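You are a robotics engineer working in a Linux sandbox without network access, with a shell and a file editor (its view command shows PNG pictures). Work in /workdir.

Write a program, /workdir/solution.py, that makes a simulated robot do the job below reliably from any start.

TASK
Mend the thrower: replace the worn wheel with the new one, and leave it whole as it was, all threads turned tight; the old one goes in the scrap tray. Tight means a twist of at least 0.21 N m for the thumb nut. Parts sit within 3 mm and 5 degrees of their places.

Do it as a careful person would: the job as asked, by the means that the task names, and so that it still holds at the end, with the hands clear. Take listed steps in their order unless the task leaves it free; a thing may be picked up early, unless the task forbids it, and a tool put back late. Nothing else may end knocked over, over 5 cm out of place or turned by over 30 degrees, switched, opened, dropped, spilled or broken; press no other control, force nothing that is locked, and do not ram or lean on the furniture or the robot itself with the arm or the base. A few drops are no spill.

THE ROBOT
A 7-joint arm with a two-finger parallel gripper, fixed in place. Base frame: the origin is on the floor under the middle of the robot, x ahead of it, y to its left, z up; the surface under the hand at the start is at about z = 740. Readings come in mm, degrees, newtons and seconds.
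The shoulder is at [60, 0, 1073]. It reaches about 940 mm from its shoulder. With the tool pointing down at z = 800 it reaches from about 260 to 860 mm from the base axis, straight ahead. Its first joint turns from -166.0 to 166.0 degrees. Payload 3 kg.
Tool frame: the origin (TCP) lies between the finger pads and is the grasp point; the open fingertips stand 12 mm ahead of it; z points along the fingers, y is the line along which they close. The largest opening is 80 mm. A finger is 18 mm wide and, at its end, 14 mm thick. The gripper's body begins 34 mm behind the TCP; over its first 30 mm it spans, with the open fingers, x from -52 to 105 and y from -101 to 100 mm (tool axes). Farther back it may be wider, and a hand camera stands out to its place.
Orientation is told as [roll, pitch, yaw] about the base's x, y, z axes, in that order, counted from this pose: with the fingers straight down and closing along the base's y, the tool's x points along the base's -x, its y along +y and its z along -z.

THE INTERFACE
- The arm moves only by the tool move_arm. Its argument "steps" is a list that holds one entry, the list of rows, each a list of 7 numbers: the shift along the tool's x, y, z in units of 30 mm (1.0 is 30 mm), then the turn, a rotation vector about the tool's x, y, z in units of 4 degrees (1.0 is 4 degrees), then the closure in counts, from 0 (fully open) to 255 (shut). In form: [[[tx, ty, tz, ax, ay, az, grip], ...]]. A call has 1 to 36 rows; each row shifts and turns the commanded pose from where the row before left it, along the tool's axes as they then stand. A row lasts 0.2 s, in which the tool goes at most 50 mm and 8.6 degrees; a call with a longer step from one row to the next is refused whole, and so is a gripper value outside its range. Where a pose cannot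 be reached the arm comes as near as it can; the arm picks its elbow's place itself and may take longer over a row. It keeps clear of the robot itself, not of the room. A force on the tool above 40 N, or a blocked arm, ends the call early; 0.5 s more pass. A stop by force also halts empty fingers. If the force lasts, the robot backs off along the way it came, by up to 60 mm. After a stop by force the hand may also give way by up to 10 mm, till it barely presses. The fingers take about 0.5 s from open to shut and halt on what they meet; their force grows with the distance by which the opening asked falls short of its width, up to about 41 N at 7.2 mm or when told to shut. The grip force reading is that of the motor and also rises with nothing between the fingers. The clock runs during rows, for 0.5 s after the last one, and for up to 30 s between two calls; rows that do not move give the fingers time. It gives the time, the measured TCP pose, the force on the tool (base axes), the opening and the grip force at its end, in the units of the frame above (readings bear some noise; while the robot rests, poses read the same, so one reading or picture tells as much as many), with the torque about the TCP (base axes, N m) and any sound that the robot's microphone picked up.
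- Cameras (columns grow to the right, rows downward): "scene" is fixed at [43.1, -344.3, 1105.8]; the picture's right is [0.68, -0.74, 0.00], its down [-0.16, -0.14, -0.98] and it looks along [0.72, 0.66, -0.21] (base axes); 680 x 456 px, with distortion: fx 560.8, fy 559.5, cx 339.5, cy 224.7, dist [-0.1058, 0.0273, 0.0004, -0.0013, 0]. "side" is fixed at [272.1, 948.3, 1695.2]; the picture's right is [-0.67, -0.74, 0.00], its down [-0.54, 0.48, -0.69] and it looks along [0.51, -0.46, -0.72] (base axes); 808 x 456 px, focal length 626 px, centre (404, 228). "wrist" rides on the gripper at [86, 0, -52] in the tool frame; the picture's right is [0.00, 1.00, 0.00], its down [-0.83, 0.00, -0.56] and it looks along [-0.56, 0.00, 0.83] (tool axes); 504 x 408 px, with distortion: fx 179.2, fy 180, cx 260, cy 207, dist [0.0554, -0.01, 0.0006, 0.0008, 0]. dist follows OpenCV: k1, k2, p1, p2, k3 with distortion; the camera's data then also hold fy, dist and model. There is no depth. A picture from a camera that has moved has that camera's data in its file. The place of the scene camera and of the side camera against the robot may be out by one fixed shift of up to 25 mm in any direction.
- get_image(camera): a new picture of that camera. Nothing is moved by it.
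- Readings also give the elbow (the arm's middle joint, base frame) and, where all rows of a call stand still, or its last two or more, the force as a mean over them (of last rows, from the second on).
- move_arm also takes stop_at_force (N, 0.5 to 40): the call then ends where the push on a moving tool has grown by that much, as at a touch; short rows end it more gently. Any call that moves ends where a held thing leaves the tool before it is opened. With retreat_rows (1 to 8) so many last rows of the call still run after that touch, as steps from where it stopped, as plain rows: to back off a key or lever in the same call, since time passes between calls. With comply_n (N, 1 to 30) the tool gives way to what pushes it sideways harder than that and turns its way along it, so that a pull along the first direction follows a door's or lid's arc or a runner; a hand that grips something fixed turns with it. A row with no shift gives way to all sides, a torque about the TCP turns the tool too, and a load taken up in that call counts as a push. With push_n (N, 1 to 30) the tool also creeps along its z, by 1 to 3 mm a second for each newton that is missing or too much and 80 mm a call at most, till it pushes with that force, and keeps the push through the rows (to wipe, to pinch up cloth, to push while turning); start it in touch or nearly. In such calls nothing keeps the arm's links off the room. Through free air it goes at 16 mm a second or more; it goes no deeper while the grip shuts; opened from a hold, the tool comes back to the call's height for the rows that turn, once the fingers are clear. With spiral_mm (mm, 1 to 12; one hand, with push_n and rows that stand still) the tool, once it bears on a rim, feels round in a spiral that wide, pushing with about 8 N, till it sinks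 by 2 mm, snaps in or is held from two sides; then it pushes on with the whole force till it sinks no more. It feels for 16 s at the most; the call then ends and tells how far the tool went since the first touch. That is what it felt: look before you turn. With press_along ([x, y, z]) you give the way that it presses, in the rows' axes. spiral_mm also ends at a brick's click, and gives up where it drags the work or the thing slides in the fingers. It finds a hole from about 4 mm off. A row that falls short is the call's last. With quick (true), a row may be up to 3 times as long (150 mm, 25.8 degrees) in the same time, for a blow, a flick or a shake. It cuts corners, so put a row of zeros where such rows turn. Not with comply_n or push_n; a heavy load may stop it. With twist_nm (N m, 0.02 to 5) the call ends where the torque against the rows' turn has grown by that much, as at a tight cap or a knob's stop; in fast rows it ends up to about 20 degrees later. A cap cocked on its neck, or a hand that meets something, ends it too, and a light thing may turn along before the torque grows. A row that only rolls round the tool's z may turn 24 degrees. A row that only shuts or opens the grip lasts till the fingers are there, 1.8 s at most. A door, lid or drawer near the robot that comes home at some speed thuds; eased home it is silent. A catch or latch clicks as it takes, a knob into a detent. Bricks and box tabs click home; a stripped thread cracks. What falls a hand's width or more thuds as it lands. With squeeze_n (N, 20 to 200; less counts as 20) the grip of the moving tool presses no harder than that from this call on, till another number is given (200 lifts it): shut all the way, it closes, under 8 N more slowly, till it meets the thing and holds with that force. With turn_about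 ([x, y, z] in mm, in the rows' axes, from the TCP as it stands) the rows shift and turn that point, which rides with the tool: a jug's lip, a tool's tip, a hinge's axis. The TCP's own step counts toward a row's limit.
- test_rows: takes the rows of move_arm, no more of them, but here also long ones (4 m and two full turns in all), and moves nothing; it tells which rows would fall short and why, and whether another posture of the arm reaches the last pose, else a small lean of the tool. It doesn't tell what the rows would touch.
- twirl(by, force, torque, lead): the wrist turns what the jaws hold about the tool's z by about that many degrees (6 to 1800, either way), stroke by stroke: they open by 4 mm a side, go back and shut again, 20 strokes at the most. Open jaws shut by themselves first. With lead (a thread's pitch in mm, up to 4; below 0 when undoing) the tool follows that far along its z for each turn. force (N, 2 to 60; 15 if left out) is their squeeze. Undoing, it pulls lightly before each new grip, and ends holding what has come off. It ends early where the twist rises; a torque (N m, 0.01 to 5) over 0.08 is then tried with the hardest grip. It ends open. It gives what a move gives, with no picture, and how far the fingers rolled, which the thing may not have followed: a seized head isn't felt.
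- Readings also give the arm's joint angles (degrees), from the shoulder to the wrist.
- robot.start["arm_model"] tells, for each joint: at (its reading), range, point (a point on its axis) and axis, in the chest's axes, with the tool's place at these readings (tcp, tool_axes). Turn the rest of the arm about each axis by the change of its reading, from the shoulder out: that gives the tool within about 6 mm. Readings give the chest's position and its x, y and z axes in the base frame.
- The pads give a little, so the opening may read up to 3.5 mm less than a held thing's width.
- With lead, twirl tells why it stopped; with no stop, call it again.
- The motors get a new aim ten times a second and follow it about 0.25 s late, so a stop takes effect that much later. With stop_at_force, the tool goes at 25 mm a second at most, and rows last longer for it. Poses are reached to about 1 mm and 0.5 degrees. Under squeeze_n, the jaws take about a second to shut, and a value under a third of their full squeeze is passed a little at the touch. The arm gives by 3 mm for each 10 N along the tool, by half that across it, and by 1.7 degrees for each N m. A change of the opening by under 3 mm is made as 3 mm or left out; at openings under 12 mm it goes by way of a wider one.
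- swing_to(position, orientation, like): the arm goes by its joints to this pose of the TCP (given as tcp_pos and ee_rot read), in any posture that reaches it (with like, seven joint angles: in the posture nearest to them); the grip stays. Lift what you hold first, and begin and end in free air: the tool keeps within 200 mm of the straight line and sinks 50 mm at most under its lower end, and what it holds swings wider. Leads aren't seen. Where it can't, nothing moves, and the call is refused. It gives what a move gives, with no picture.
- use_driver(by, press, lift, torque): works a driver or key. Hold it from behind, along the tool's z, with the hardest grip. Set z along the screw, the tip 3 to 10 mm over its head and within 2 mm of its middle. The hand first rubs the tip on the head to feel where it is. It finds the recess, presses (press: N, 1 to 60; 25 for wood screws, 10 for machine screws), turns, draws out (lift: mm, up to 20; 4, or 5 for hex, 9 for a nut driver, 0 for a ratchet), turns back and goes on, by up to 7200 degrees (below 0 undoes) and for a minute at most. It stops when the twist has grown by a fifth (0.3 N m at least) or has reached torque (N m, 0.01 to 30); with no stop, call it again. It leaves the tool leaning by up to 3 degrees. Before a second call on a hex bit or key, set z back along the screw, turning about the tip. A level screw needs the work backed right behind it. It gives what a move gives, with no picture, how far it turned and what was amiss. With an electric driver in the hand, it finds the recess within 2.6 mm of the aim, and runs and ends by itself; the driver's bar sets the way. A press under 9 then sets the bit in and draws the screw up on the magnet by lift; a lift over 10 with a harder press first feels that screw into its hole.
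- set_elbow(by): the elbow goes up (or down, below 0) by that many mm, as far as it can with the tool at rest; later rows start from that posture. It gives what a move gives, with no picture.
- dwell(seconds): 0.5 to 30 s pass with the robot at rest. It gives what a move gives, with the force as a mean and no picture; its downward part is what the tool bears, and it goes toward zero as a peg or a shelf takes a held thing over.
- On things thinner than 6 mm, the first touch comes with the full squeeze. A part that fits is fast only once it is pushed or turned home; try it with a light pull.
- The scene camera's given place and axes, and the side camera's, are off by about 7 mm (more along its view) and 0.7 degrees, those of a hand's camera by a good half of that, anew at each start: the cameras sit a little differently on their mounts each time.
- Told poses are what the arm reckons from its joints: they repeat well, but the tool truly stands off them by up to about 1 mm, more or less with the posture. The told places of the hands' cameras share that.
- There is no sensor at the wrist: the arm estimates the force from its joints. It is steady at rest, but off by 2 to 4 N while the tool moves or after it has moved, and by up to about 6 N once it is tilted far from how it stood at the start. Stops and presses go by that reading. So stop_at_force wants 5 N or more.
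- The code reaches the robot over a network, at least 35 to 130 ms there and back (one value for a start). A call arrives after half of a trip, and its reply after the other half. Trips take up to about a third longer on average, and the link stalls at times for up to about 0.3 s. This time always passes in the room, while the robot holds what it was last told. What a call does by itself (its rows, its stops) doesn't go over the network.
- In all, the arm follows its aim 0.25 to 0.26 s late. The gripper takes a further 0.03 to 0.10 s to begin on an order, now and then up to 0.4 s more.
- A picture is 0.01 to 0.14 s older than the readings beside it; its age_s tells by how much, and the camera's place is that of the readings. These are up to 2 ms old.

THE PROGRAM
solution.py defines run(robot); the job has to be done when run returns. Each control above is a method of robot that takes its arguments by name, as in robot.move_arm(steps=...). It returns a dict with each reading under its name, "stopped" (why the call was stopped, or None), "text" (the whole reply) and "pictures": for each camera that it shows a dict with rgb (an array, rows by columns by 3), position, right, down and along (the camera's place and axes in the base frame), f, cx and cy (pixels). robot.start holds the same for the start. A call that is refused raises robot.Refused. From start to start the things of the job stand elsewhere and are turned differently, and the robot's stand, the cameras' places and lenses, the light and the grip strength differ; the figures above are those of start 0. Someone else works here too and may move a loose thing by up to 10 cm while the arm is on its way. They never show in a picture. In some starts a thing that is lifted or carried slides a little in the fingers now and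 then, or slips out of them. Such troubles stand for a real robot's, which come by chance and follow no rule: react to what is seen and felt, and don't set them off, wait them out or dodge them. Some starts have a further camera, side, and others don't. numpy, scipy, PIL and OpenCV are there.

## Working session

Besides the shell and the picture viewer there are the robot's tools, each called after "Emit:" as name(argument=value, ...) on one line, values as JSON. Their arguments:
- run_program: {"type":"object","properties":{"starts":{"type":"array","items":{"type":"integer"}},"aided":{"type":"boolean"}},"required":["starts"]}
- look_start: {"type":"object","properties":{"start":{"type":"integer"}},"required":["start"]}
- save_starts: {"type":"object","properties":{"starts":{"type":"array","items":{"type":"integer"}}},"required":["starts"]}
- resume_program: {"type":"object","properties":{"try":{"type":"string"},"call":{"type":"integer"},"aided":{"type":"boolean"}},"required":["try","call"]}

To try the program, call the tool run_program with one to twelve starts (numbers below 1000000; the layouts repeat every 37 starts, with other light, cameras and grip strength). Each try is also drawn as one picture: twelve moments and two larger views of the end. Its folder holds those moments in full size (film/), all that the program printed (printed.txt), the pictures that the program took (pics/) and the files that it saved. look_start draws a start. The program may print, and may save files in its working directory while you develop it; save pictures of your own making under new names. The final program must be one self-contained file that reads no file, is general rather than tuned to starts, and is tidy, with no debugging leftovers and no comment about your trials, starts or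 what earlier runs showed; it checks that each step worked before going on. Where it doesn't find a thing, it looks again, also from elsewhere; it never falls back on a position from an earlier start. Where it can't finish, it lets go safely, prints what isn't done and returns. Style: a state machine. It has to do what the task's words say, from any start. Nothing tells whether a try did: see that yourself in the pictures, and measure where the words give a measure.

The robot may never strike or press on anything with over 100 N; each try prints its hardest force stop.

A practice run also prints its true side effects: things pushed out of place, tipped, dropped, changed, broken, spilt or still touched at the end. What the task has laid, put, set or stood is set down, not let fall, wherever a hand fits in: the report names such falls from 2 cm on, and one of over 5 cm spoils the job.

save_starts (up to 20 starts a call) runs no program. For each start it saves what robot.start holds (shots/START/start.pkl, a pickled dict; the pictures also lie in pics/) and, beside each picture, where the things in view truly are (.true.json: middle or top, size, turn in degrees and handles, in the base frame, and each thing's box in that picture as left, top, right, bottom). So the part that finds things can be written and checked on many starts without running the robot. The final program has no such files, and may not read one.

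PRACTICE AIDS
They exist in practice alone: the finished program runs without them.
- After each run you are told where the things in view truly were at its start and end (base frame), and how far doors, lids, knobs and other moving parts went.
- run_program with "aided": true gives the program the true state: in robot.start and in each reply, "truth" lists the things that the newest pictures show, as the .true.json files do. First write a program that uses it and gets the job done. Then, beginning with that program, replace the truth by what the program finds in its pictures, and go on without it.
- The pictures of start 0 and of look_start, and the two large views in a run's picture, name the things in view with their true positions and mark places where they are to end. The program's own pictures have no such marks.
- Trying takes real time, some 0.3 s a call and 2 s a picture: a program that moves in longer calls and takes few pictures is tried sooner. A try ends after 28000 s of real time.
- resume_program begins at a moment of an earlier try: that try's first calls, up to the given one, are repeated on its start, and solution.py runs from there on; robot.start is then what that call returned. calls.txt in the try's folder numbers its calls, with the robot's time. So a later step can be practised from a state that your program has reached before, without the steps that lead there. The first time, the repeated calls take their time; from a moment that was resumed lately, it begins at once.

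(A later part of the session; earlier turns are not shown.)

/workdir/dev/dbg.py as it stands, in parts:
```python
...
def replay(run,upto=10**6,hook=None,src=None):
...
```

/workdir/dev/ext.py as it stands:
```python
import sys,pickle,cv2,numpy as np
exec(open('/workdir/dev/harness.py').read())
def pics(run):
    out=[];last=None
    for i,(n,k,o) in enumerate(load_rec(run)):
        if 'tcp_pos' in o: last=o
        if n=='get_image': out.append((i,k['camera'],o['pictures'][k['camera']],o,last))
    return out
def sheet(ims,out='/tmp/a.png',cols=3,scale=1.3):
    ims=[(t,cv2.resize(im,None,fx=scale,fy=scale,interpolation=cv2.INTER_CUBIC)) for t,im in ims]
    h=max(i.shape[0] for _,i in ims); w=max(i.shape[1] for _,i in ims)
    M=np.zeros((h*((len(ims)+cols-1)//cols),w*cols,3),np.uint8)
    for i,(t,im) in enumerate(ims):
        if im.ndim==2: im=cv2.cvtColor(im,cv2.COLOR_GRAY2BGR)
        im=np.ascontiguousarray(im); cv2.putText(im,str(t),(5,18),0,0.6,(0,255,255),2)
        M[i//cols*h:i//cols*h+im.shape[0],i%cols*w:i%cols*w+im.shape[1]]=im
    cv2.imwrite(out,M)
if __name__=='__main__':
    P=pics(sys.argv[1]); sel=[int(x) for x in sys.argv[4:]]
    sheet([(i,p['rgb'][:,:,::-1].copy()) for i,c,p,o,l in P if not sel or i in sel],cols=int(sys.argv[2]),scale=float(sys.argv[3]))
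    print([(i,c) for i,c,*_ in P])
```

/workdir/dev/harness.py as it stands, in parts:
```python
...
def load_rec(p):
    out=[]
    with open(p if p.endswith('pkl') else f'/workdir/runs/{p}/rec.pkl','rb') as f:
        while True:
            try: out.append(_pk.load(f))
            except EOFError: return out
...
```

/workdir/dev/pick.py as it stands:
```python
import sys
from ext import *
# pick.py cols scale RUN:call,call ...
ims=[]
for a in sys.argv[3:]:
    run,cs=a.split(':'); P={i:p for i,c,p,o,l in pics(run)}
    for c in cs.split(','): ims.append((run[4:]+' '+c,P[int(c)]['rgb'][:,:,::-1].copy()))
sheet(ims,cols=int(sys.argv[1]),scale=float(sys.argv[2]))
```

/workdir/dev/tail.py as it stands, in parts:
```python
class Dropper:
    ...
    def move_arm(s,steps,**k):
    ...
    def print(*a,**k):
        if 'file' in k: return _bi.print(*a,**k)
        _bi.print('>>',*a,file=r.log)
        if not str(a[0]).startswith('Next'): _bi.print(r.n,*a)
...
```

```bash
cd /workdir/dev; python - <<'E'
from dbg import *
R=load_rec('021_start25')
for n in (482,485,486,489): print(n,R[n][2]['text'][:900].replace('\n',' | '),'\n')
print(np.array(R[486][1]['steps'][0]))
E
python pick.py 3 1 021_start25:173,176,179,182,206,213
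```

```text
482 clock: 1253.8 | tcp_pos: [733.0, 468.8, 906.5] | ee_rot: [0.6, 21.2, 146.4] | wrist_force: [-0.4, 0.5, 1.0] | moment: [0.09, -0.02, 0.2] | opening: 46.4 | grasp_force: 0.1 | joint angles: [-120.3, -74.2, 126.6, 43.4, 32.2, 69.2, -115.3] | elbow: [277.1, 240.9, 1112.1] | joints allow a turn about the tool's z of: [240.0, -100.0] | chest position: [-0.1, -0.2, 1073.0] | chest axes: [[1.0, 0.0, 0.0], [0.0, 1.0, 0.0], [0.0, 0.0, 1.0]] 

485 clock: 1258.6 | tcp_pos: [733.1, 468.7, 918.5] | ee_rot: [0.7, 21.2, 146.4] | wrist_force: [-1.1, 0.3, 0.2] | moment: [0.12, -0.08, 0.11] | opening: 11.5 | grasp_force: 0.2 | joint angles: [-120.3, -73.5, 126.0, 43.0, 32.3, 70.3, -115.6] | elbow: [277.1, 240.0, 1116.1] | joints allow a turn about the tool's z of: [240.0, -100.0] | chest position: [-0.1, -0.2, 1073.0] | chest axes: [[1.0, 0.0, 0.0], [0.0, 1.0, 0.0], [0.0, 0.0, 1.0]] 

486 clock: 1262.8 | tcp_pos: [764.6, 145.7, 980.1] | ee_rot: [-0.6, 0.1, 8.8] | wrist_force: [-0.3, 0.2, -0.5] | moment: [0.02, 0.03, 0.22] | opening: 79.9 | grasp_force: 0.0 | joint angles: [-125.2, -58.8, 111.1, 77.2, 53.7, 79.2, -21.7] | elbow: [288.0, 189.1, 1211.0] | joints allow a turn about the tool's z of: [140.0, -200.0] | chest position: [-0.1, -0.2, 1073.0] | chest axes: [[1.0, -0.0001, 0.0], [0.0001, 1.0, 0.0], [0.0, 0.0, 1.0]] 

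489 clock: 1265.4 | tcp_pos: [764.5, 146.0, 980.4] | ee_rot: [-0.6, 0.1, 8.9] | wrist_force: [0.0, 0.4, -0.1] | mean force: [0.0, 0.39, -0.12] | moment: [0.03, 0.03, 0.17] | opening: 79.9 | grasp_force: 0.1 | joint angles: [-125.2, -58.8, 111.1, 77.2, 53.7, 79.2, -21.8] | elbow: [286.9, 189.1, 1211.1] | joints allow a turn about the tool's z of: [140.0, -200.0] | chest position: [-0.1, -0.2, 1073.0] | chest axes: [[1.0, 0.0, 0.0], [0.0, 1.0, 0.0], [0.0, 0.0, 1.0]] 

[[ 0.42  0.49  0.04 -0.7  -0.31  1.89  0.  ]
 [ 0.48  0.43  0.05 -0.66 -0.31  1.91  0.  ]
 [ 0.53  0.36  0.06 -0.62 -0.31  1.92  0.  ]
 [ 0.58  0.28  0.06 -0.58 -0.31  1.93  0.  ]
 [ 0.61  0.2   0.06 -0.54 -0.31  1.95  0.  ]
 [ 0.63  0.11  0.05 -0.5  -0.31  1.96  0.  ]
 [ 0.65  0.02  0.04 -0.45 -0.31  1.97  0.  ]
 [ 0.64 -0.07  0.02 -0.41 -0.31  1.98  0.  ]
 [ 0.63 -0.15  0.01 -0.37 -0.31  1.98  0.  ]
 [ 0.6  -0.24 -0.01 -0.32 -0.31  1.99  0.  ]
 [ 0.56 -0.32 -0.03 -0.28 -0.31  2.    0.  ]
 [ 0.51 -0.39 -0.05 -0.24 -0.31  2.    0.  ]
 [ 0.45 -0.46 -0.07 -0.2  -0.31  2.01  0.  ]
 [ 0.38 -0.52 -0.08 -0.15 -0.31  2.01  0.  ]
 [ 0.3  -0.56 -0.1  -0.11 -0.31  2.02  0.  ]
 [ 0.22 -0.6  -0.11 -0.07 -0.31  2.02  0.  ]
 [ 0.13 -0.62 -0.11 -0.02 -0.31  2.02  0.  ]
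 [ 0.    0.    0.    0.   -0.    0.    0.  ]]
```

View /tmp/a.png

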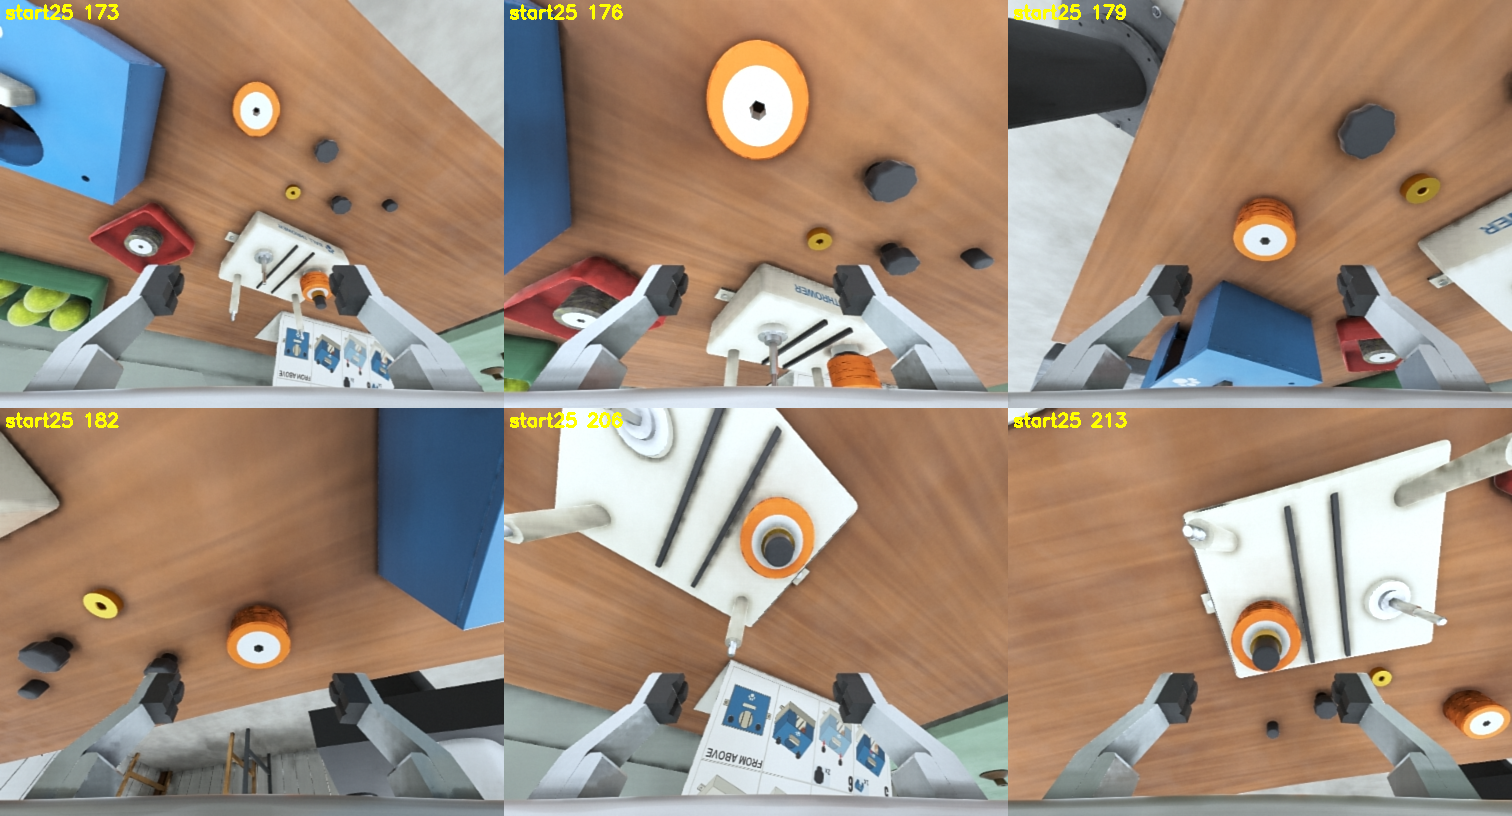

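```bash
cd /workdir/dev; python - <<'E'
from dbg import *
import matplotlib
E
python - <<'E'
from dbg import *
for run in ['021_start25']:
    R=load_rec(run); L={int(l.split()[0]):l.split()[1] for l in open(f'../runs/{run}/log.txt') if l[0].isdigit()}
    last=None
    for n,(nm,k,o) in enumerate(R):
        if 'joint angles' in o:
            j=np.array(o['joint angles'])
            if last is None or abs(j[2]-last[2])>12: print(n,L.get(n,'')[-40:],o['tcp_pos'],o['ee_rot'],j,o['elbow'][2]); last=j
E
```

```text
0  [401.8, -0.5, 1096.4] [0.0, 0.1, -0.2] [  0.8 -38.6  -0.8 150.7  -0.5  68.    0.5] 1371.1
1 ower/look_down_on/look_from/travel/glide [633.6, 402.5, 1055.2] [0.1, 0.0, 35.2] [21.7 29.4 17.4 81.  -8.9 71.   4.7] 1310.0
3 y/measure_thrower/look_from/travel/glide [640.1, 370.0, 951.0] [0.1, 0.0, -55.5] [30.7 31.2  2.2 92.3 -1.3 56.5 88.8] 1300.9
5 y/measure_thrower/look_from/travel/glide [640.5, 394.4, 950.5] [-0.1, 0.1, 49.6] [ 18.8  35.3  19.3  87.8 -13.   59.2  -8.1] 1286.0
7 y/measure_thrower/look_from/travel/glide [629.7, 369.9, 945.0] [-0.1, 0.2, 159.7] [   1.9   36.1   37.7   94.3  -25.2   58.1 -112. ] 1290.1
13 rvey/look_down_on/look_from/travel/glide [637.7, 147.0, 1024.8] [0.3, -0.1, 14.5] [ -3.   11.2  18.1 111.8  -3.8  57.6   2.3] 1367.9
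30 undo_nuts/unscrew/take_nut/travel/glide [729.8, 324.2, 917.2] [0.1, 0.4, -70.9] [ 33.4  45.1 -10.9  74.7   9.2  61.   92.1] 1239.0
34 undo_nuts/unscrew/stroke [729.9, 325.6, 872.6] [0.1, 0.0, -138.2] [   0.4   55.6   38.    73.6  -35.1   62.4 -179.6] 1198.2
45 undo_nuts/put_aside/park/travel/glide [505.8, 407.2, 917.4] [-0.1, -0.2, 0.1] [ 32.2  20.8  10.8 115.   -5.8  44.5  46.2] 1339.9
58 undo_nuts/unscrew/stroke [733.5, 473.4, 871.5] [-0.2, 21.0, -129.1] [   8.2   64.1   40.9   67.3  -41.3   41.6 -180. ] 1154.9
87 undo_nuts/put_aside/park/travel/glide [446.5, 327.3, 916.8] [-0.1, 21.2, -90.0] [ -50.1   46.5   81.   140.1  -55.2   32.6 -198.8] 1281.1
88 uts/put_aside/park/travel/approach/creep [447.2, 327.6, 836.3] [0.0, 21.2, -90.0] [ -37.6   48.3   63.6  137.5  -66.2   23.5 -193.2] 1256.1
91 put_aside/park/set_down/touch_down/creep [446.8, 327.9, 756.2] [0.0, 21.1, -90.0] [ -25.9   54.3   48.7  131.2  -78.9   16.9 -185.2] 1213.0
96 hood/look_down_on/look_from/travel/glide [573.7, 21.8, 973.2] [-0.1, 1.4, 16.3] [-96.3 -17.   97.3 130.3  21.3  50.9 -29.2] 1372.0
99 lift_hood/take_hood/travel/glide [661.8, 397.6, 959.1] [-0.1, 0.0, 88.2] [-117.3  -44.4  139.4   80.1   29.8   66.3  -69.9] 1255.1
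106 t_hood/park_hood/carry_hood/travel/glide [537.3, 2.0, 974.2] [0.0, -0.2, 89.9] [-109.5   12.1  109.9  138.8  -15.4   46.4  -78.3] 1388.0
109 t_hood/park_hood/carry_hood/travel/glide [536.3, 3.6, 846.9] [0.0, -0.3, 90.3] [-122.   -22.1  126.5  140.1   35.9   31.4 -115.4] 1347.1
113 lift_hood/park_hood/release_hood/rise [536.5, 3.8, 917.1] [0.0, -0.3, 90.4] [-102.8  -10.3  104.3  141.    16.9   37.7 -102.2] 1380.0
115 choose_wheel/look_from/travel/glide [676.6, 397.4, 934.0] [-0.1, 0.1, -1.5] [-110.7  -57.1  123.4   75.3   47.4   72.1   12.6] 1206.9
155 scrap_wheel/set_down/creep [749.6, 137.6, 785.8] [0.0, -0.1, 90.1] [-136.2  -59.9  138.3   85.2   46.2   53.  -102.4] 1177.9
160 arch/look_down_on/look_from/travel/glide [780.5, 146.5, 960.2] [-0.3, 0.0, 11.6] [-130.8  -57.6  119.2   73.4   49.1   75.9  -21.9] 1208.1
162 fit_wheel/fetch/pick_up/travel/glide [446.5, 216.0, 900.7] [0.1, 0.2, -30.1] [-59.2 -43.1  91.5 143.4  58.5  53.5  18.8] 1302.2
163 heel/fetch/pick_up/travel/approach/creep [446.7, 216.0, 827.6] [0.0, 0.1, -30.1] [-71.  -44.5 108.1 142.1  68.4  46.   13.5] 1279.9
166 _wheel/fetch/pick_up/take/approach/creep [447.8, 215.0, 763.1] [0.1, 0.1, -30.1] [-80.5 -50.3 120.6 138.4  78.8  42.5   7.5] 1242.9
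169 fit_wheel/bring_over_seat/travel/glide [471.7, 230.2, 901.5] [0.1, 0.0, -26.6] [-65.3 -42.2  95.7 138.3  56.6  53.3  17. ] 1301.1
175 /examine/look_from/travel/approach/creep [512.3, 250.9, 832.3] [0.2, -0.1, 28.9] [-88.5 -39.3 120.2 129.8  54.9  42.3 -36.7] 1290.9
177 up/locate/examine/look_from/travel/glide [432.0, 240.1, 900.5] [0.0, -0.1, -51.2] [-55.5 -45.3  91.3 143.2  60.   55.   42.7] 1294.0
178 /examine/look_from/travel/approach/creep [432.3, 240.2, 833.1] [0.0, -0.1, -51.1] [-65.7 -46.3 106.1 142.1  69.   48.   38. ] 1275.1
181 /examine/look_from/travel/approach/creep [478.6, 206.1, 832.3] [0.3, 0.2, 159.1] [-100.4  -21.7  131.6  141.7   35.3   28.1 -157.8] 1346.0
197 arch/look_down_on/look_from/travel/glide [573.3, -41.2, 960.2] [0.0, 0.1, -4.4] [-109.5  -12.8  104.4  132.    17.3   46.2  -12.6] 1377.0
199 arch/look_down_on/look_from/travel/glide [478.7, 579.1, 960.5] [-0.1, -0.2, 54.0] [-96.6 -42.5 140.5  82.6  28.2  64.9 -14.7] 1263.1
207 up/locate/examine/look_from/travel/glide [633.3, 465.4, 915.5] [-0.1, 0.1, -43.3] [-105.1  -59.8  123.2   73.9   49.7   71.7   60.3] 1193.0
209 up/locate/examine/look_from/travel/glide [684.1, 437.7, 915.7] [0.1, 0.1, 166.9] [-120.7  -56.8  139.5   65.2   35.4   69.6 -146.5] 1192.8
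214 arch/look_down_on/look_from/travel/glide [674.3, 474.6, 961.3] [0.0, 0.1, 37.7] [-115.   -65.1  121.    53.9   51.7   82.7  -17. ] 1166.9
232 up/locate/examine/look_from/travel/glide [686.0, 440.0, 915.7] [0.1, 0.1, 167.0] [-121.   -57.6  139.3   63.7   35.7   70.3 -146.3] 1189.1
234 arch/look_down_on/look_from/travel/glide [478.1, 578.6, 960.7] [0.0, -0.3, 54.3] [-84.8 -52.9 120.1  81.5  46.6  71.9 -23.1] 1230.8
236 arch/look_down_on/look_from/travel/glide [478.1, 321.9, 960.1] [0.1, 0.1, 37.9] [-63.3 -33.8  96.9 127.3  41.8  56.3 -29.4] 1330.0
239 /examine/look_from/travel/approach/creep [510.4, 251.0, 832.3] [0.2, -0.1, 29.2] [-86.3 -41.4 118.1 129.8  57.5  44.  -38.4] 1284.9
241 up/locate/examine/look_from/travel/glide [430.6, 239.9, 900.8] [0.1, 0.0, -51.0] [-55.1 -48.4  90.7 143.2  62.6  57.4  41.1] 1281.9
242 /examine/look_from/travel/approach/creep [430.3, 240.0, 831.9] [0.1, -0.1, -50.9] [-64.4 -49.3 105.1 142.2  71.6  50.4  36.6] 1262.9
245 /examine/look_from/travel/approach/creep [477.6, 205.8, 832.4] [0.1, 0.2, 159.1] [ -99.4  -21.9  130.8  142.    36.2   28.1 -158.5] 1346.0
247 arch/look_down_on/look_from/travel/glide [637.7, 146.8, 960.3] [0.0, 0.1, 14.3] [-100.8  -43.6  105.3  112.1   47.8   64.   -30.4] 1287.1
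249 arch/look_down_on/look_from/travel/glide [838.2, 140.1, 960.1] [0.1, -0.3, 10.1] [-147.5  -68.5  122.1   44.3   52.4   85.   -14.1] 1148.1
251 arch/look_down_on/look_from/travel/glide [436.7, 81.5, 960.8] [0.1, 0.2, 12.3] [-56.3 -47.9  70.1 152.1  52.4  61.9 -38.6] 1306.0
253 arch/look_down_on/look_from/travel/glide [573.8, -41.3, 960.3] [0.1, 0.0, -4.6] [-101.8  -38.4   92.8  129.2   46.6   58.7  -32.3] 1318.2
257 arch/look_down_on/look_from/travel/glide [673.8, 474.6, 960.4] [-0.1, 0.3, 37.7] [-115.8  -63.9  123.9   54.    48.7   81.8  -16.2] 1171.0
275 up/locate/examine/look_from/travel/glide [683.6, 437.2, 915.4] [0.2, 0.1, 167.1] [-121.3  -56.1  141.    65.6   33.7   69.1 -146.2] 1196.1
277 arch/look_down_on/look_from/travel/glide [478.0, 578.6, 961.0] [-0.1, 0.1, 54.1] [-85.5 -52.4 121.2  81.1  45.3  72.  -22.2] 1232.0
279 arch/look_down_on/look_from/travel/glide [477.3, 322.1, 960.4] [0.3, -0.1, 38.0] [-63.2 -32.5  97.2 127.7  40.8  55.4 -28.8] 1334.0
283 arch/look_down_on/look_from/travel/glide [838.2, 138.4, 959.8] [0.1, 0.1, 9.8] [-148.5  -68.1  124.1   43.5   50.5   85.1  -13.3] 1147.9
285 arch/look_down_on/look_from/travel/glide [436.1, 81.2, 960.8] [0.1, -0.2, 12.3] [-54.3 -44.9  68.6 152.7  50.1  59.2 -37. ] 1318.0
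287 up/locate/examine/look_from/travel/glide [516.7, 249.5, 900.5] [-0.2, -0.1, 28.5] [-76.7 -40.7 104.2 129.4  52.4  52.6 -35. ] 1299.1
290 up/locate/examine/look_from/travel/glide [436.2, 238.9, 901.7] [0.1, 0.1, -51.3] [-56.4 -52.2  90.6 142.1  65.1  60.8  39.6] 1265.9
291 /examine/look_from/travel/approach/creep [436.4, 239.2, 832.7] [0.1, 0.1, -51.3] [-64.2 -54.  103.6 141.1  74.6  54.8  35.4] 1243.1
294 /examine/look_from/travel/approach/creep [482.7, 205.1, 833.8] [0.2, 0.1, 158.7] [ -98.   -23.3  128.9  140.9   38.1   29.6 -159.7] 1343.0
296 fit_wheel/fetch/pick_up/travel/glide [450.3, 216.9, 901.4] [0.0, -0.3, 160.0] [ -68.2   -1.7   97.6  147.4    3.5   32.6 -133.5] 1389.1
297 heel/fetch/pick_up/travel/approach/creep [450.3, 217.0, 828.2] [0.0, -0.2, 160.0] [ -93.1  -21.2  128.2  145.    39.1   27.1 -158.9] 1349.0
300 _wheel/fetch/pick_up/take/approach/creep [450.3, 216.5, 763.5] [0.0, -0.3, 160.0] [-105.3  -31.5  143.4  140.5   55.1   22.6 -170.6] 1308.0
303 fit_wheel/bring_over_seat/travel/glide [649.3, 342.0, 902.7] [0.0, -0.1, -1.2] [-100.7  -58.9  113.9   91.9   57.2   68.6    1.7] 1207.9
350 fit_hood/take_hood/travel/glide [537.3, 3.2, 916.3] [0.3, -0.4, 88.6] [ -95.9  -24.8   97.6  139.    37.1   44.3 -114.7] 1354.9
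353 fit_hood/take_hood/approach/creep [537.5, 3.5, 826.6] [0.0, 0.0, 88.6] [-115.9  -32.2  121.9  137.7   51.4   35.4 -123.8] 1317.0
355 fit_hood/take_hood/approach/creep [538.0, 3.5, 973.7] [0.1, 0.0, 88.6] [ -82.   -25.4   81.2  137.2   32.6   51.9 -111.9] 1364.1
357 fit_hood/carry_hood/travel/glide [660.4, 397.5, 972.7] [0.0, 0.1, 90.1] [-107.7  -51.9  122.1   78.5   43.9   73.3  -77.8] 1233.2
368 _on/start_nut/fetch/pick_up/travel/glide [506.0, 407.5, 917.5] [0.0, -0.3, 9.9] [-74.1 -52.6 106.2 111.   57.4  64.6  -2.2] 1247.0
372 rt_nut/fetch/pick_up/take/approach/creep [506.3, 407.7, 757.0] [0.0, -0.3, 10.0] [-83.8 -64.4 122.6 107.4  70.7  53.3  -7.3] 1170.1
375 n/start_nut/bring_over_seat/travel/glide [730.3, 324.0, 917.0] [-0.2, 0.0, -138.4] [-132.5  -49.6  148.    73.4   26.9   64.3 -208.5] 1224.1
379 fit_nuts/screw_on/start_nut/stroke [732.0, 325.4, 877.2] [0.0, -0.2, -61.7] [-116.2  -70.7  114.2   70.6   62.8   75.2   62.7] 1146.0
410 _on/start_nut/fetch/pick_up/travel/glide [446.0, 322.8, 916.8] [-0.1, 20.9, -70.0] [-63.8 -42.7  95.  134.1  74.8  66.9  55.6] 1299.9
411 _nut/fetch/pick_up/travel/approach/creep [445.9, 323.8, 820.8] [-0.2, 20.8, -70.0] [-75.3 -48.7 111.4 132.3  86.6  62.3  47.9] 1259.1
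417 n/start_nut/bring_over_seat/travel/glide [679.9, 440.6, 916.8] [-0.1, 21.3, 173.7] [-112.1  -47.9  141.6   87.2   18.5   38.4 -143.4] 1237.0
418 n/start_nut/bring_over_seat/travel/glide [733.2, 468.3, 917.7] [0.2, 20.8, -130.9] [-134.7  -51.6  163.9   70.4   25.7   40.9 -208.6] 1207.2
425 fit_nuts/screw_on/start_nut/stroke [732.1, 470.4, 877.7] [0.1, 21.1, 155.3] [-117.8  -72.1  130.5   52.8   31.4   59.  -125. ] 1118.9
486 arch/look_down_on/look_from/travel/glide [764.6, 145.7, 980.1] [-0.6, 0.1, 8.8] [-125.2  -58.8  111.1   77.2   53.7   79.2  -21.7] 1211.0Traceback (most recent call last):
  File "<stdin>", line 2, in <module>
ModuleNotFoundError: No module named 'matplotlib'
```

```bash
cd /workdir/dev; cat > t13.py <<'E'
from dbg import *
from scipy.spatial.transform import Rotation
run=sys.argv[1]; lo,hi=int(sys.argv[2]),int(sys.argv[3])
L={int(l.split()[0]):l.split()[1] for l in open(f'../runs/{run}/log.txt') if l[0].isdigit()}
def hook(G,j,f):
    fo=G['Arm'].follow
    def w(s,poses,**k):
        r=fo(s,poses,**k)
        lag=Rotation.from_matrix(s.axes@s.aim_axes.T).as_rotvec(degrees=True)
        if lo<=f.n<=hi: print(f.n,L[f.n][-36:],(s.pos-s.aim).round(1),lag.round(1),f.R[f.n][2]['joint angles'][6],f.R[f.n][2]['stopped'] and f.R[f.n][2]['stopped'][:160])
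        return r
    G['Arm'].follow=w
replay(run,hi,hook)
E
python t13.py 021_start25 404 486
```

```text
404 fit_nuts/screw_on/leave_on_seat [1.  3.5 0. ] [ 0.1 -0.3  0.9] 70.8 None
405 _nuts/screw_on/leave_on_seat/set_gap [1.1 3.5 0.1] [ 0.1 -0.2  0.8] 70.9 None
406 fit_nuts/screw_on/leave_on_seat [-0.1  0.5  0.1] [ 0.1 -0.2  0.3] 71.4 None
407 _nuts/screw_on/leave_on_seat/set_gap [-0.1  0.4  0. ] [ 0.1 -0.2  0.3] 71.4 None
408 ew_on/leave_on_seat/touch_down/creep [0.6 0.  0. ] [ 0.  -0.1  0.3] 71.2 stopped in row 8: the force on the tool changed by as much as was asked; the commanded pose now lies on the row's line, as far along as the tool got
409 fit_nuts/screw_on/leave_on_seat/rise [ 0.4  0.  -0.3] [ 0.1 -0.2  0.3] 71.5 None
410 start_nut/fetch/pick_up/travel/glide [ 0.  -0.9 -0.6] [-0.1  0.1  0. ] 55.6 None
411 /fetch/pick_up/travel/approach/creep [-0.1  0.1 -1.2] [-0.2  0.1  0.1] 47.9 None
413 ut/fetch/pick_up/take/approach/creep [ 0.1 -0.5 -1. ] [-0.2  0.1  0.1] 47.8 None
414 ut/fetch/pick_up/take/approach/creep [ 0.6 -0.8 -0.7] [-0.2  0.   0. ] 43.2 None
415 start_nut/fetch/pick_up/take/set_gap [ 0.6 -1.1 -0.8] [ 0.1 -0.3  0.1] 42.6 None
416 ut/fetch/pick_up/lift/approach/creep [ 0.3 -1.  -1.1] [ 0.1 -0.3  0.1] 43.6 None
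418 art_nut/bring_over_seat/travel/glide [-1.1  0.4  0.3] [-0.3 -0.  -1.7] -208.6 None
419 ring_over_seat/travel/approach/creep [-0.2  1.  -0.3] [-0.2 -0.  -1.2] -209.0 None
420 n/start_nut/slip_on/touch_down/creep [-0.3  1.9  0. ] [-0.6  0.2 -1.8] -208.5 stopped in row 12: the force on the tool changed by as much as was asked; the commanded pose now lies on the row's line, as far along as the tool got
421 n/start_nut/slip_on/touch_down/creep [-0.1  2.   0. ] [-0.6  0.2 -1.8] -208.6 stopped in row 3: the force on the tool changed by as much as was asked; the commanded pose now lies on the row's line, as far along as the tool got
422 w_on/start_nut/slip_on/feel_for_hole [0. 0. 0.] [0. 0. 0.] -207.8 None
423 n/start_nut/slip_on/touch_down/creep [ 0.2 -0.3  0. ] [-0.1  0.1  0.5] -208.5 stopped in row 3: the force on the tool changed by as much as was asked; the commanded pose now lies on the row's line, as far along as the tool got
424 w_on/start_nut/slip_on/feel_for_hole [0. 0. 0.] [0. 0. 0.] -209.6 stopped in row 3: it sank and bears again, or is held from two sides; the commanded pose is now the measured one
425 fit_nuts/screw_on/start_nut/stroke [-2.2  2.5  1.7] [-0.1 -0.1 -2.5] -125.0 None
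426 fit_nuts/screw_on/start_nut/stroke [-1.7  2.3  1.5] [-0.3  0.2 -2.6] -125.0 None
427 fit_nuts/screw_on/start_nut/stroke [-1.7  2.5  1.5] [-0.2  0.2 -2.5] -125.1 None
428 fit_nuts/screw_on/start_nut/stroke [-1.6  2.4  1.8] [-0.1  0.  -2.3] -125.3 None
429 fit_nuts/screw_on/start_nut/stroke [-1.8  2.3  1.3] [-0.2  0.2 -2.7] -124.9 None
430 fit_nuts/screw_on/start_nut/stroke [-1.8  2.3  1.2] [-0.3  0.1 -2.7] -124.8 None
431 fit_nuts/screw_on/start_nut/stroke [-1.6  2.2  1.1] [-0.1  0.  -2.4] -125.1 None
432 fit_nuts/screw_on/start_nut/comes_up [-1.6  2.2 -2.9] [-0.1  0.  -2.4] -125.2 None
433 fit_nuts/screw_on/start_nut/comes_up [-1.6  2.2  1.1] [-0.1  0.  -2.4] -125.2 None
434 fit_nuts/screw_on/stroke [-1.9  2.4  0.3] [-0.4  0.2 -2.7] -124.6 None
435 fit_nuts/screw_on/stroke [-1.8  2.3  0.5] [-0.1  0.  -2.4] -125.2 None
436 fit_nuts/screw_on/stroke [-1.8  2.4 -0.1] [-0.2 -0.  -2.7] -124.7 None
437 fit_nuts/screw_on/stroke [-1.9  2.4  0.3] [-0.2  0.1 -2.5] -125.1 None
438 fit_nuts/screw_on/stroke [-1.8  2.4  0.1] [-0.2 -0.1 -2.7] -124.8 None
439 fit_nuts/screw_on/stroke [-2.5  2.6  0. ] [-0.3  0.  -2.5] -125.0 None
440 fit_nuts/screw_on/stroke [-2.   2.4 -0.3] [-0.2  0.1 -2.4] -125.1 None
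441 fit_nuts/screw_on/stroke [-2.4  2.6  0.3] [-0.1  0.2 -2.3] -125.2 None
442 fit_nuts/screw_on/stroke [-2.3  2.5  0.4] [-0.2  0.1 -2.6] -124.9 None
443 fit_nuts/screw_on/stroke [-1.9  2.3 -0.3] [-0.1  0.2 -2.4] -125.2 None
444 fit_nuts/screw_on/stroke [-2.   2.3 -0.2] [-0.3  0.  -2.8] -124.6 None
445 fit_nuts/screw_on/stroke [-2.3  2.5 -0.1] [-0.1  0.  -2.7] -124.7 None
446 fit_nuts/screw_on/stroke [-2.1  2.4  0.3] [-0.1 -0.1 -2.8] -124.7 None
447 fit_nuts/screw_on/stroke [-2.2  2.5  0.1] [-0.2  0.2 -2.6] -124.9 None
448 fit_nuts/screw_on/stroke [-1.8  2.3  0.8] [-0.  -0.1 -2.6] -124.9 None
449 fit_nuts/screw_on/stroke [-2.   2.4  0.6] [-0.2  0.2 -2.4] -125.1 None
450 fit_nuts/screw_on/stroke [-2.4  2.7 -0.1] [-0.1  0.2 -2.5] -125.0 None
451 fit_nuts/screw_on/stroke [-2.3  2.7 -0. ] [-0.1  0.  -2.5] -125.0 None
452 fit_nuts/screw_on/stroke [-2.6  2.7  0.8] [-0.1  0.  -2.5] -125.0 None
453 fit_nuts/screw_on/stroke [-2.5  2.7  0.5] [-0.2  0.1 -2.6] -124.7 None
454 fit_nuts/screw_on/stroke [-2.6  2.8  0.6] [-0.2  0.1 -2.6] -124.8 None
455 fit_nuts/screw_on/stroke [-2.6  2.7  0.7] [-0.2 -0.1 -2.7] -124.8 None
456 fit_nuts/screw_on/stroke [-1.8  2.3  0.5] [-0.3 -0.1 -1.8] -125.8 None
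457 fit_nuts/screw_on [-1.2 -0.1 -1. ] [-0.3 -0.2 -2.6] -135.9 None
458 fit_nuts/screw_on/feel_twist [-0.9  0.7 -0.9] [-0.3 -0.2 -2.5] -132.4 None
459 fit_nuts/screw_on/feel_twist [-0.8  0.1 -0.3] [-0.6  0.  -2.7] -128.6 None
460 fit_nuts/screw_on/feel_twist [-0.9 -0.1 -1. ] [-0.6  0.  -2.5] -125.4 None
461 fit_nuts/screw_on/feel_twist [-1.4  0.6 -0.5] [-0.6  0.1 -2.6] -121.7 None
462 fit_nuts/screw_on/feel_twist [-1.   0.5 -0.5] [-0.6  0.1 -2.7] -118.1 None
463 fit_nuts/screw_on/feel_twist [-1.1 -0.  -1.4] [-0.5  0.1 -2.7] -114.4 None
464 fit_nuts/screw_on/stroke [-1.8  2.5  1. ] [-0.3 -0.4 -1.8] -125.7 None
465 fit_nuts/screw_on/feel_twist [-1.8  2.4  1. ] [-0.3 -0.3 -1.7] -122.2 None
466 fit_nuts/screw_on/feel_twist [-1.8  2.4  1. ] [-0.5 -0.2 -1.8] -118.6 None
467 fit_nuts/screw_on/feel_twist [-1.7  2.3  1. ] [-0.4 -0.3 -1.8] -115.0 None
468 fit_nuts/screw_on/stroke [-1.7  2.5  1. ] [-0.5 -0.3 -2.1] -125.7 None
469 fit_nuts/screw_on/feel_twist [-1.6  2.3  1. ] [-0.4 -0.2 -1.9] -122.5 None
470 fit_nuts/screw_on/feel_twist [-1.5  2.2  1.1] [-0.4 -0.2 -1.6] -119.3 None
471 fit_nuts/screw_on/feel_twist [-1.6  2.3  1.1] [-0.3 -0.4 -1.9] -115.3 None
472 fit_nuts/screw_on/stroke [-1.9  2.6  0.5] [-0.3  0.  -1.7] -125.9 None
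473 fit_nuts/screw_on/feel_twist [-1.8  2.5  0.6] [-0.2 -0.1 -1.8] -122.3 None
474 fit_nuts/screw_on/feel_twist [-1.7  2.3  0.6] [-0.3  0.  -1.4] -119.2 None
475 fit_nuts/screw_on/feel_twist [-1.8  2.4  0.6] [-0.4  0.2 -1.8] -115.0 None
476 fit_nuts/screw_on/stroke [-2.8  2.8  0.6] [-0.4  0.2 -1.8] -126.1 None
477 fit_nuts/screw_on/feel_twist [-2.3  2.5  0.6] [-0.5 -0.2 -1.5] -122.9 None
478 fit_nuts/screw_on/feel_twist [-1.8  2.3  0.7] [-0.5 -0.1 -1.6] -119.3 None
479 fit_nuts/screw_on/feel_twist [-2.1  2.5  0.7] [-0.3 -0.1 -1.7] -115.6 None
480 fit_nuts/screw_on/leave_on_seat [-2.1  2.5  0. ] [-0.3 -0.1 -2. ] -115.2 None
481 _nuts/screw_on/leave_on_seat/set_gap [-2.1  2.4 -0.1] [-0.3 -0.1 -2.1] -115.2 None
482 fit_nuts/screw_on/leave_on_seat [-1.3  0.9 -0.9] [-0.6  0.1 -2.6] -115.3 None
483 _nuts/screw_on/leave_on_seat/set_gap [-1.3  0.9 -0.9] [-0.6  0.1 -2.6] -115.3 None
484 ew_on/leave_on_seat/touch_down/creep [-1.3  1.   0. ] [-0.6  0.1 -2.6] -115.1 stopped in row 8: the force on the tool changed by as much as was asked; the commanded pose now lies on the row's line, as far along as the tool got
485 fit_nuts/screw_on/leave_on_seat/rise [-1.2  0.8 -0.2] [-0.7  0.2 -2.6] -115.6 None
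486 /look_down_on/look_from/travel/glide [-15.8  -1.    2.7] [-0.6 -0.  -2.7] -21.7 None
```

```bash
cd /workdir/dev; cat > ../solution.py <<'E'
def run(robot):
    def show(t,o): print(t,o['clock'],o['tcp_pos'],o['ee_rot'],o['joint angles'],o['elbow'],o['stopped'],o['text'][-200:].replace('\n','|') if t.startswith('e') else '')
    o=robot.start; show('start',o)
    print([ (m) for m in o.get('arm_model',{}).get('range',[])])
    o=robot.move_arm(steps=[[[0,0,-1,0,0,0,0]]*3]); show('up',o)
    o=robot.set_elbow(by=200); show('elbow',o)
    o=robot.move_arm(steps=[[[0,0,0,0,0,0,0]]*2]); show('rest',o)
    o=robot.move_arm(steps=[[[0,0,0,0,0,5,0]]*6]); show('roll',o)
    o=robot.set_elbow(by=200); show('elbow',o)
    o=robot.move_arm(steps=[[[0,0,-1,0,0,0,0]]*4]); show('up',o)
    import numpy as np
    b=float(np.degrees(np.arctan2(o['tcp_pos'][1],o['tcp_pos'][0]-60)))
    try:
        o=robot.swing_to(position=o['tcp_pos'],orientation=[0,0,b],like=[b,20,0,90,0,70,0]); show('swing',o)
    except robot.Refused as e: print('refused',e)
    o=robot.move_arm(steps=[[[0,0,0,0,0,0,0]]*2]); show('rest',o)
E
grep -n "" ../runs/021_start25/calls.txt | sed -n 92,97p | cut -c1-150; python - <<'E'
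from dbg import *
R=load_rec('021_start25'); print(R[0][2]['arm_model']['range'])
E
```

```text
92:92 342.7 s move_arm
93:93 343.8 s move_arm
94:94 344.8 s move_arm
95:95 344.9 s get_image
96:96 352.8 s move_arm
97:97 354.0 s move_arm
[[-164.0, 164.0], [-99.0, 99.0], [-164.0, 164.0], [6.0, 174.0], [-164.0, 164.0], [-33.0, 179.0], [-209.0, 119.0]]
```

Emit:
resume_program(try="021_start25", call=94)

```text
start 25: the program ran to its end; ended at 358 s after 8 calls; force stops 0; side effects: none; picture: runs/022_start25/film.png
truly, at the start (base frame, mm): drive wheel middle [650.0, 457.0, 809.0], turned -90.0 degrees; new wheel middle [448.0, 216.0, 754.0], turned -5.0 degrees; brass spacer middle [650.0, 343.0, 827.0], turned -90.0 degrees; blue hood middle [675.0, 400.0, 831.0], turned -90.0 degrees; thumb nut middle [731.0, 472.0, 867.0], turned -90.0 degrees; thumb nut middle [731.0, 328.0, 867.0], turned -90.0 degrees; worn wheel middle [650.0, 343.0, 809.0], turned -90.0 degrees; thrower scrap top [750.0, 142.0, 744.0], turned 146.0 degrees
truly, at the end (base frame, mm): drive wheel middle [650.0, 457.0, 809.0], turned -90.0 degrees; new wheel middle [448.0, 216.0, 754.0], turned -5.0 degrees; brass spacer middle [650.0, 343.0, 827.0], turned -90.0 degrees; blue hood middle [675.0, 400.0, 831.0], turned -90.0 degrees; thumb nut middle [447.0, 325.0, 752.0], turned -49.0 degrees; thumb nut middle [504.0, 408.0, 752.0], turned -128.0 degrees; worn wheel middle [650.0, 343.0, 809.0], turned -90.0 degrees; thrower scrap top [750.0, 142.0, 744.0], turned 146.0 degrees; scrap tray middle [750.0, 142.0, 755.0], turned 146.0 degrees
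start 344.8 [447.1, 327.8, 821.0] [0.0, 21.1, -90.1] [-34.9, 48.6, 60.2, 136.6, -68.0, 21.7, -192.1] [318.1, -92.0, 1251.0] None 
[[-164.0, 164.0], [-99.0, 99.0], [-164.0, 164.0], [6.0, 174.0], [-164.0, 164.0], [-33.0, 179.0], [-209.0, 119.0]]
up 346.0 [446.5, 294.9, 905.5] [0.0, 21.1, -90.0] [-55.8, 48.8, 81.3, 143.0, -58.9, 33.3, -199.9] [265.9, -158.0, 1272.1] None 
elbow 347.1 [446.9, 295.1, 905.0] [-0.1, 21.1, -90.1] [-53.7, 38.8, 79.5, 144.6, -45.8, 25.8, -208.2] [249.0, -121.1, 1310.1] None  25.8, -208.2]|elbow: [249.0, -121.1, 1310.1]|out of reach, approached as far as the arm can: row 1|chest position: [-0.1, -0.2, 1073.0]|chest axes: [[1.0, 0.0, 0.0], [0.0, 1.0, 0.0], [0.0, 0.0, 1.0]]
rest 348.1 [446.8, 295.1, 905.1] [-0.1, 21.1, -90.1] [-53.7, 38.8, 79.5, 144.6, -45.9, 25.9, -208.2] [249.0, -121.1, 1310.1] None 
roll 349.9 [447.4, 294.6, 905.1] [-18.6, -10.5, 151.2] [-48.9, 22.3, 78.7, 147.7, -10.1, 17.8, -113.2] [210.0, -48.1, 1359.0] None 
elbow 351.2 [446.9, 294.9, 904.9] [-18.6, -10.3, 151.8] [-41.0, 12.6, 75.1, 147.3, 17.9, 18.5, -134.0] [179.9, 2.0, 1377.1] None .9, 18.5, -134.0]|elbow: [179.9, 2.0, 1377.1]|out of reach, approached as far as the arm can: row 1|chest position: [-0.1, -0.2, 1073.0]|chest axes: [[1.0, 0.0, 0.0], [0.0, 1.0, 0.0], [0.0, 0.0, 1.0]]
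up 352.7 [446.3, 251.5, 1017.6] [-18.5, -10.2, 151.8] [-98.7, 24.5, 127.0, 147.6, -1.8, 36.9, -119.7] [112.1, -95.1, 1381.0] None 
swing 357.3 [446.5, 251.4, 1017.5] [-0.1, 0.1, 33.0] [28.6, -10.9, 4.4, 139.3, 0.9, 51.6, -0.6] [75.1, 15.9, 1398.9] None 
rest 358.3 [446.4, 251.4, 1017.4] [-0.1, 0.1, 33.0] [28.6, -10.9, 4.4, 139.3, 0.9, 51.7, -0.6] [76.0, 15.9, 1399.2] None
```

Emit:
resume_program(try="021_start25", call=115)

```text
start 25: the program ran to its end; ended at 402 s after 8 calls; force stops 0; side effects: none; picture: runs/023_start25/film.png
truly, at the start (base frame, mm): drive wheel middle [650.0, 457.0, 809.0], turned -90.0 degrees; new wheel middle [448.0, 216.0, 754.0], turned -5.0 degrees; brass spacer middle [650.0, 343.0, 827.0], turned -90.0 degrees; blue hood middle [675.0, 400.0, 831.0], turned -90.0 degrees; thumb nut middle [731.0, 472.0, 867.0], turned -90.0 degrees; thumb nut middle [731.0, 328.0, 867.0], turned -90.0 degrees; worn wheel middle [650.0, 343.0, 809.0], turned -90.0 degrees; thrower scrap top [750.0, 142.0, 744.0], turned 146.0 degrees
truly, at the end (base frame, mm): drive wheel middle [650.0, 457.0, 809.0], turned -90.0 degrees; brass spacer middle [650.0, 457.0, 827.0], turned -90.0 degrees; new wheel middle [448.0, 216.0, 754.0], turned -5.0 degrees; brass spacer middle [650.0, 343.0, 827.0], turned -90.0 degrees; blue hood middle [552.0, 4.0, 788.0], turned -90.0 degrees; shaft cap middle [650.0, 457.0, 839.0], turned -90.0 degrees; shaft cap middle [650.0, 343.0, 839.0], turned -90.0 degrees; thumb nut middle [447.0, 325.0, 752.0], turned -49.0 degrees; thumb nut middle [504.0, 408.0, 752.0], turned -128.0 degrees; worn wheel middle [650.0, 343.0, 809.0], turned -90.0 degrees; thrower scrap top [750.0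, 142.0, 744.0], turned 146.0 degrees; scrap tray middle [750.0, 142.0, 755.0], turned 146.0 degrees
start 386.9 [676.6, 397.7, 934.0] [-0.1, 0.1, -1.5] [-110.7, -57.1, 123.4, 75.3, 47.4, 72.1, 12.6] [227.1, 247.0, 1207.0] None 
[[-164.0, 164.0], [-99.0, 99.0], [-164.0, 164.0], [6.0, 174.0], [-164.0, 164.0], [-33.0, 179.0], [-209.0, 119.0]]
up 388.1 [676.0, 397.6, 1024.0] [-0.1, 0.0, -1.4] [-110.9, -52.6, 119.4, 69.7, 44.4, 81.1, 14.7] [225.8, 231.9, 1233.2] None 
elbow 389.6 [676.5, 397.5, 1024.2] [-0.1, 0.0, -1.3] [-129.4, -39.5, 153.9, 71.4, 17.0, 72.9, 26.0] [252.1, 176.1, 1270.1] None .0, 72.9, 26.0]|elbow: [252.1, 176.1, 1270.1]|out of reach, approached as far as the arm can: row 1|chest position: [-0.1, -0.3, 1073.0]|chest axes: [[1.0, 0.0, 0.0], [0.0, 1.0, 0.0], [0.0, 0.0, 1.0]]
rest 390.6 [676.5, 397.5, 1024.2] [-0.1, 0.0, -1.3] [-129.4, -39.5, 153.8, 71.4, 17.1, 72.8, 26.0] [252.1, 176.1, 1270.1] None 
roll 393.6 [676.1, 397.8, 1024.4] [0.1, -0.3, -113.5] [-106.6, -81.7, 78.5, 66.8, 86.4, 103.9, 118.8] [226.0, 273.9, 1135.0] None 
elbow 394.4 [676.0, 397.7, 1024.3] [0.0, -0.3, -113.5] [-106.6, -81.6, 78.5, 66.8, 86.4, 103.9, 118.8] [226.0, 273.9, 1135.0] None , 103.9, 118.8]|elbow: [226.0, 273.9, 1135.0]|out of reach, approached as far as the arm can: row 1|chest position: [-0.1, -0.2, 1073.0]|chest axes: [[1.0, 0.0, 0.0], [0.0, 1.0, 0.0], [0.0, 0.0, 1.0]]
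up 395.2 [674.8, 398.8, 1033.7] [0.0, -0.3, -113.0] [-106.8, -80.8, 78.2, 66.1, 86.0, 104.5, 118.6] [226.9, 273.0, 1140.0] None 
swing 401.2 [674.6, 399.3, 1034.1] [-0.1, 0.0, 32.8] [32.2, 36.4, 1.3, 71.3, -0.9, 72.4, 0.6] [274.1, 136.9, 1278.9] None 
rest 402.2 [675.0, 398.7, 1033.7] [0.0, 0.0, 32.7] [32.1, 36.4, 1.3, 71.3, -0.8, 72.3, 0.6] [273.9, 135.9, 1278.9] None
```

```bash
cd /workdir/dev; python - <<'E'
from dbg import *
import glob
for run in sorted(glob.glob('../runs/021_*'))+sorted(glob.glob('../runs/020_*')):
    run=run.split('/')[-1]
    if run in('021_start6',): continue
    R=load_rec(run); J=np.array([o['joint angles'] for nm,k,o in R if 'joint angles' in o]); E=np.array([o['elbow'][2] for nm,k,o in R if 'joint angles' in o])
    oor=[n for n,(nm,k,o) in enumerate(R) if 'out of reach' in o.get('text','')]
    print(run,len(J),'j3 pct',np.percentile(np.abs(J[:,2]),[50,90,99,100]).round(),'j7',J[:,6].min(),J[:,6].max(),'elbow',E.min(),'oor',oor[:10],len(oor))
    if oor: print('   ',[k for k in R[oor[0]][2].keys()])
E
```

```text
021_start0 326 j3 pct [11. 34. 39. 40.] j7 -188.6 95.1 elbow 1111.8 oor [] 0
021_start1 318 j3 pct [17. 48. 53. 55.] j7 -178.5 99.9 elbow 1078.0 oor [] 0
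021_start10 575 j3 pct [ 26.  51.  86. 118.] j7 -185.1 99.9 elbow 1115.1 oor [] 0
021_start19 279 j3 pct [11. 27. 45. 46.] j7 -186.4 96.3 elbow 1063.9 oor [] 0
021_start25 414 j3 pct [118. 132. 162. 164.] j7 -209.6 92.1 elbow 1098.0 oor [422] 1
    ['stopped', 'text', 'clock', 'tcp_pos', 'ee_rot', 'wrist_force', 'mean force', 'moment', 'opening', 'grasp_force', 'joint angles', 'elbow', 'out of reach, approached as far as the arm can', "joints allow a turn about the tool's z of", 'the tool went since the first touch', 'chest position', 'chest axes', 'truth', 'pictures']
021_start27 302 j3 pct [29. 44. 50. 64.] j7 -197.6 86.4 elbow 1116.1 oor [] 0
021_start29 263 j3 pct [14. 34. 40. 46.] j7 -188.3 95.5 elbow 1112.9 oor [] 0
021_start36 340 j3 pct [25. 32. 44. 46.] j7 -193.5 91.9 elbow 1075.0 oor [] 0
021_start4 325 j3 pct [25. 42. 45. 51.] j7 -195.6 87.3 elbow 1117.9 oor [] 0
020_start0 224 j3 pct [16. 36. 44. 51.] j7 -187.2 95.2 elbow 1113.1 oor [] 0
020_start11 365 j3 pct [13. 32. 50. 51.] j7 -178.1 98.5 elbow 1174.0 oor [] 0
020_start12 195 j3 pct [12. 30. 41. 46.] j7 -187.3 91.8 elbow 1161.9 oor [] 0
020_start19 179 j3 pct [ 9. 34. 43. 48.] j7 -182.8 95.6 elbow 1110.1 oor [] 0
020_start36 217 j3 pct [25. 36. 49. 54.] j7 -193.5 91.8 elbow 1105.9 oor [] 0
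020_start5 98 j3 pct [19. 44. 49. 49.] j7 -182.0 97.7 elbow 1149.0 oor [] 0
020_start7 358 j3 pct [11. 35. 42. 43.] j7 -184.6 94.7 elbow 1113.2 oor [] 0
020_start8 251 j3 pct [ 41.  60. 118. 119.] j7 -197.4 86.2 elbow 1117.0 oor [] 0
020_start9 226 j3 pct [14. 34. 50. 53.] j7 -186.9 91.1 elbow 1128.0 oor [] 0
```

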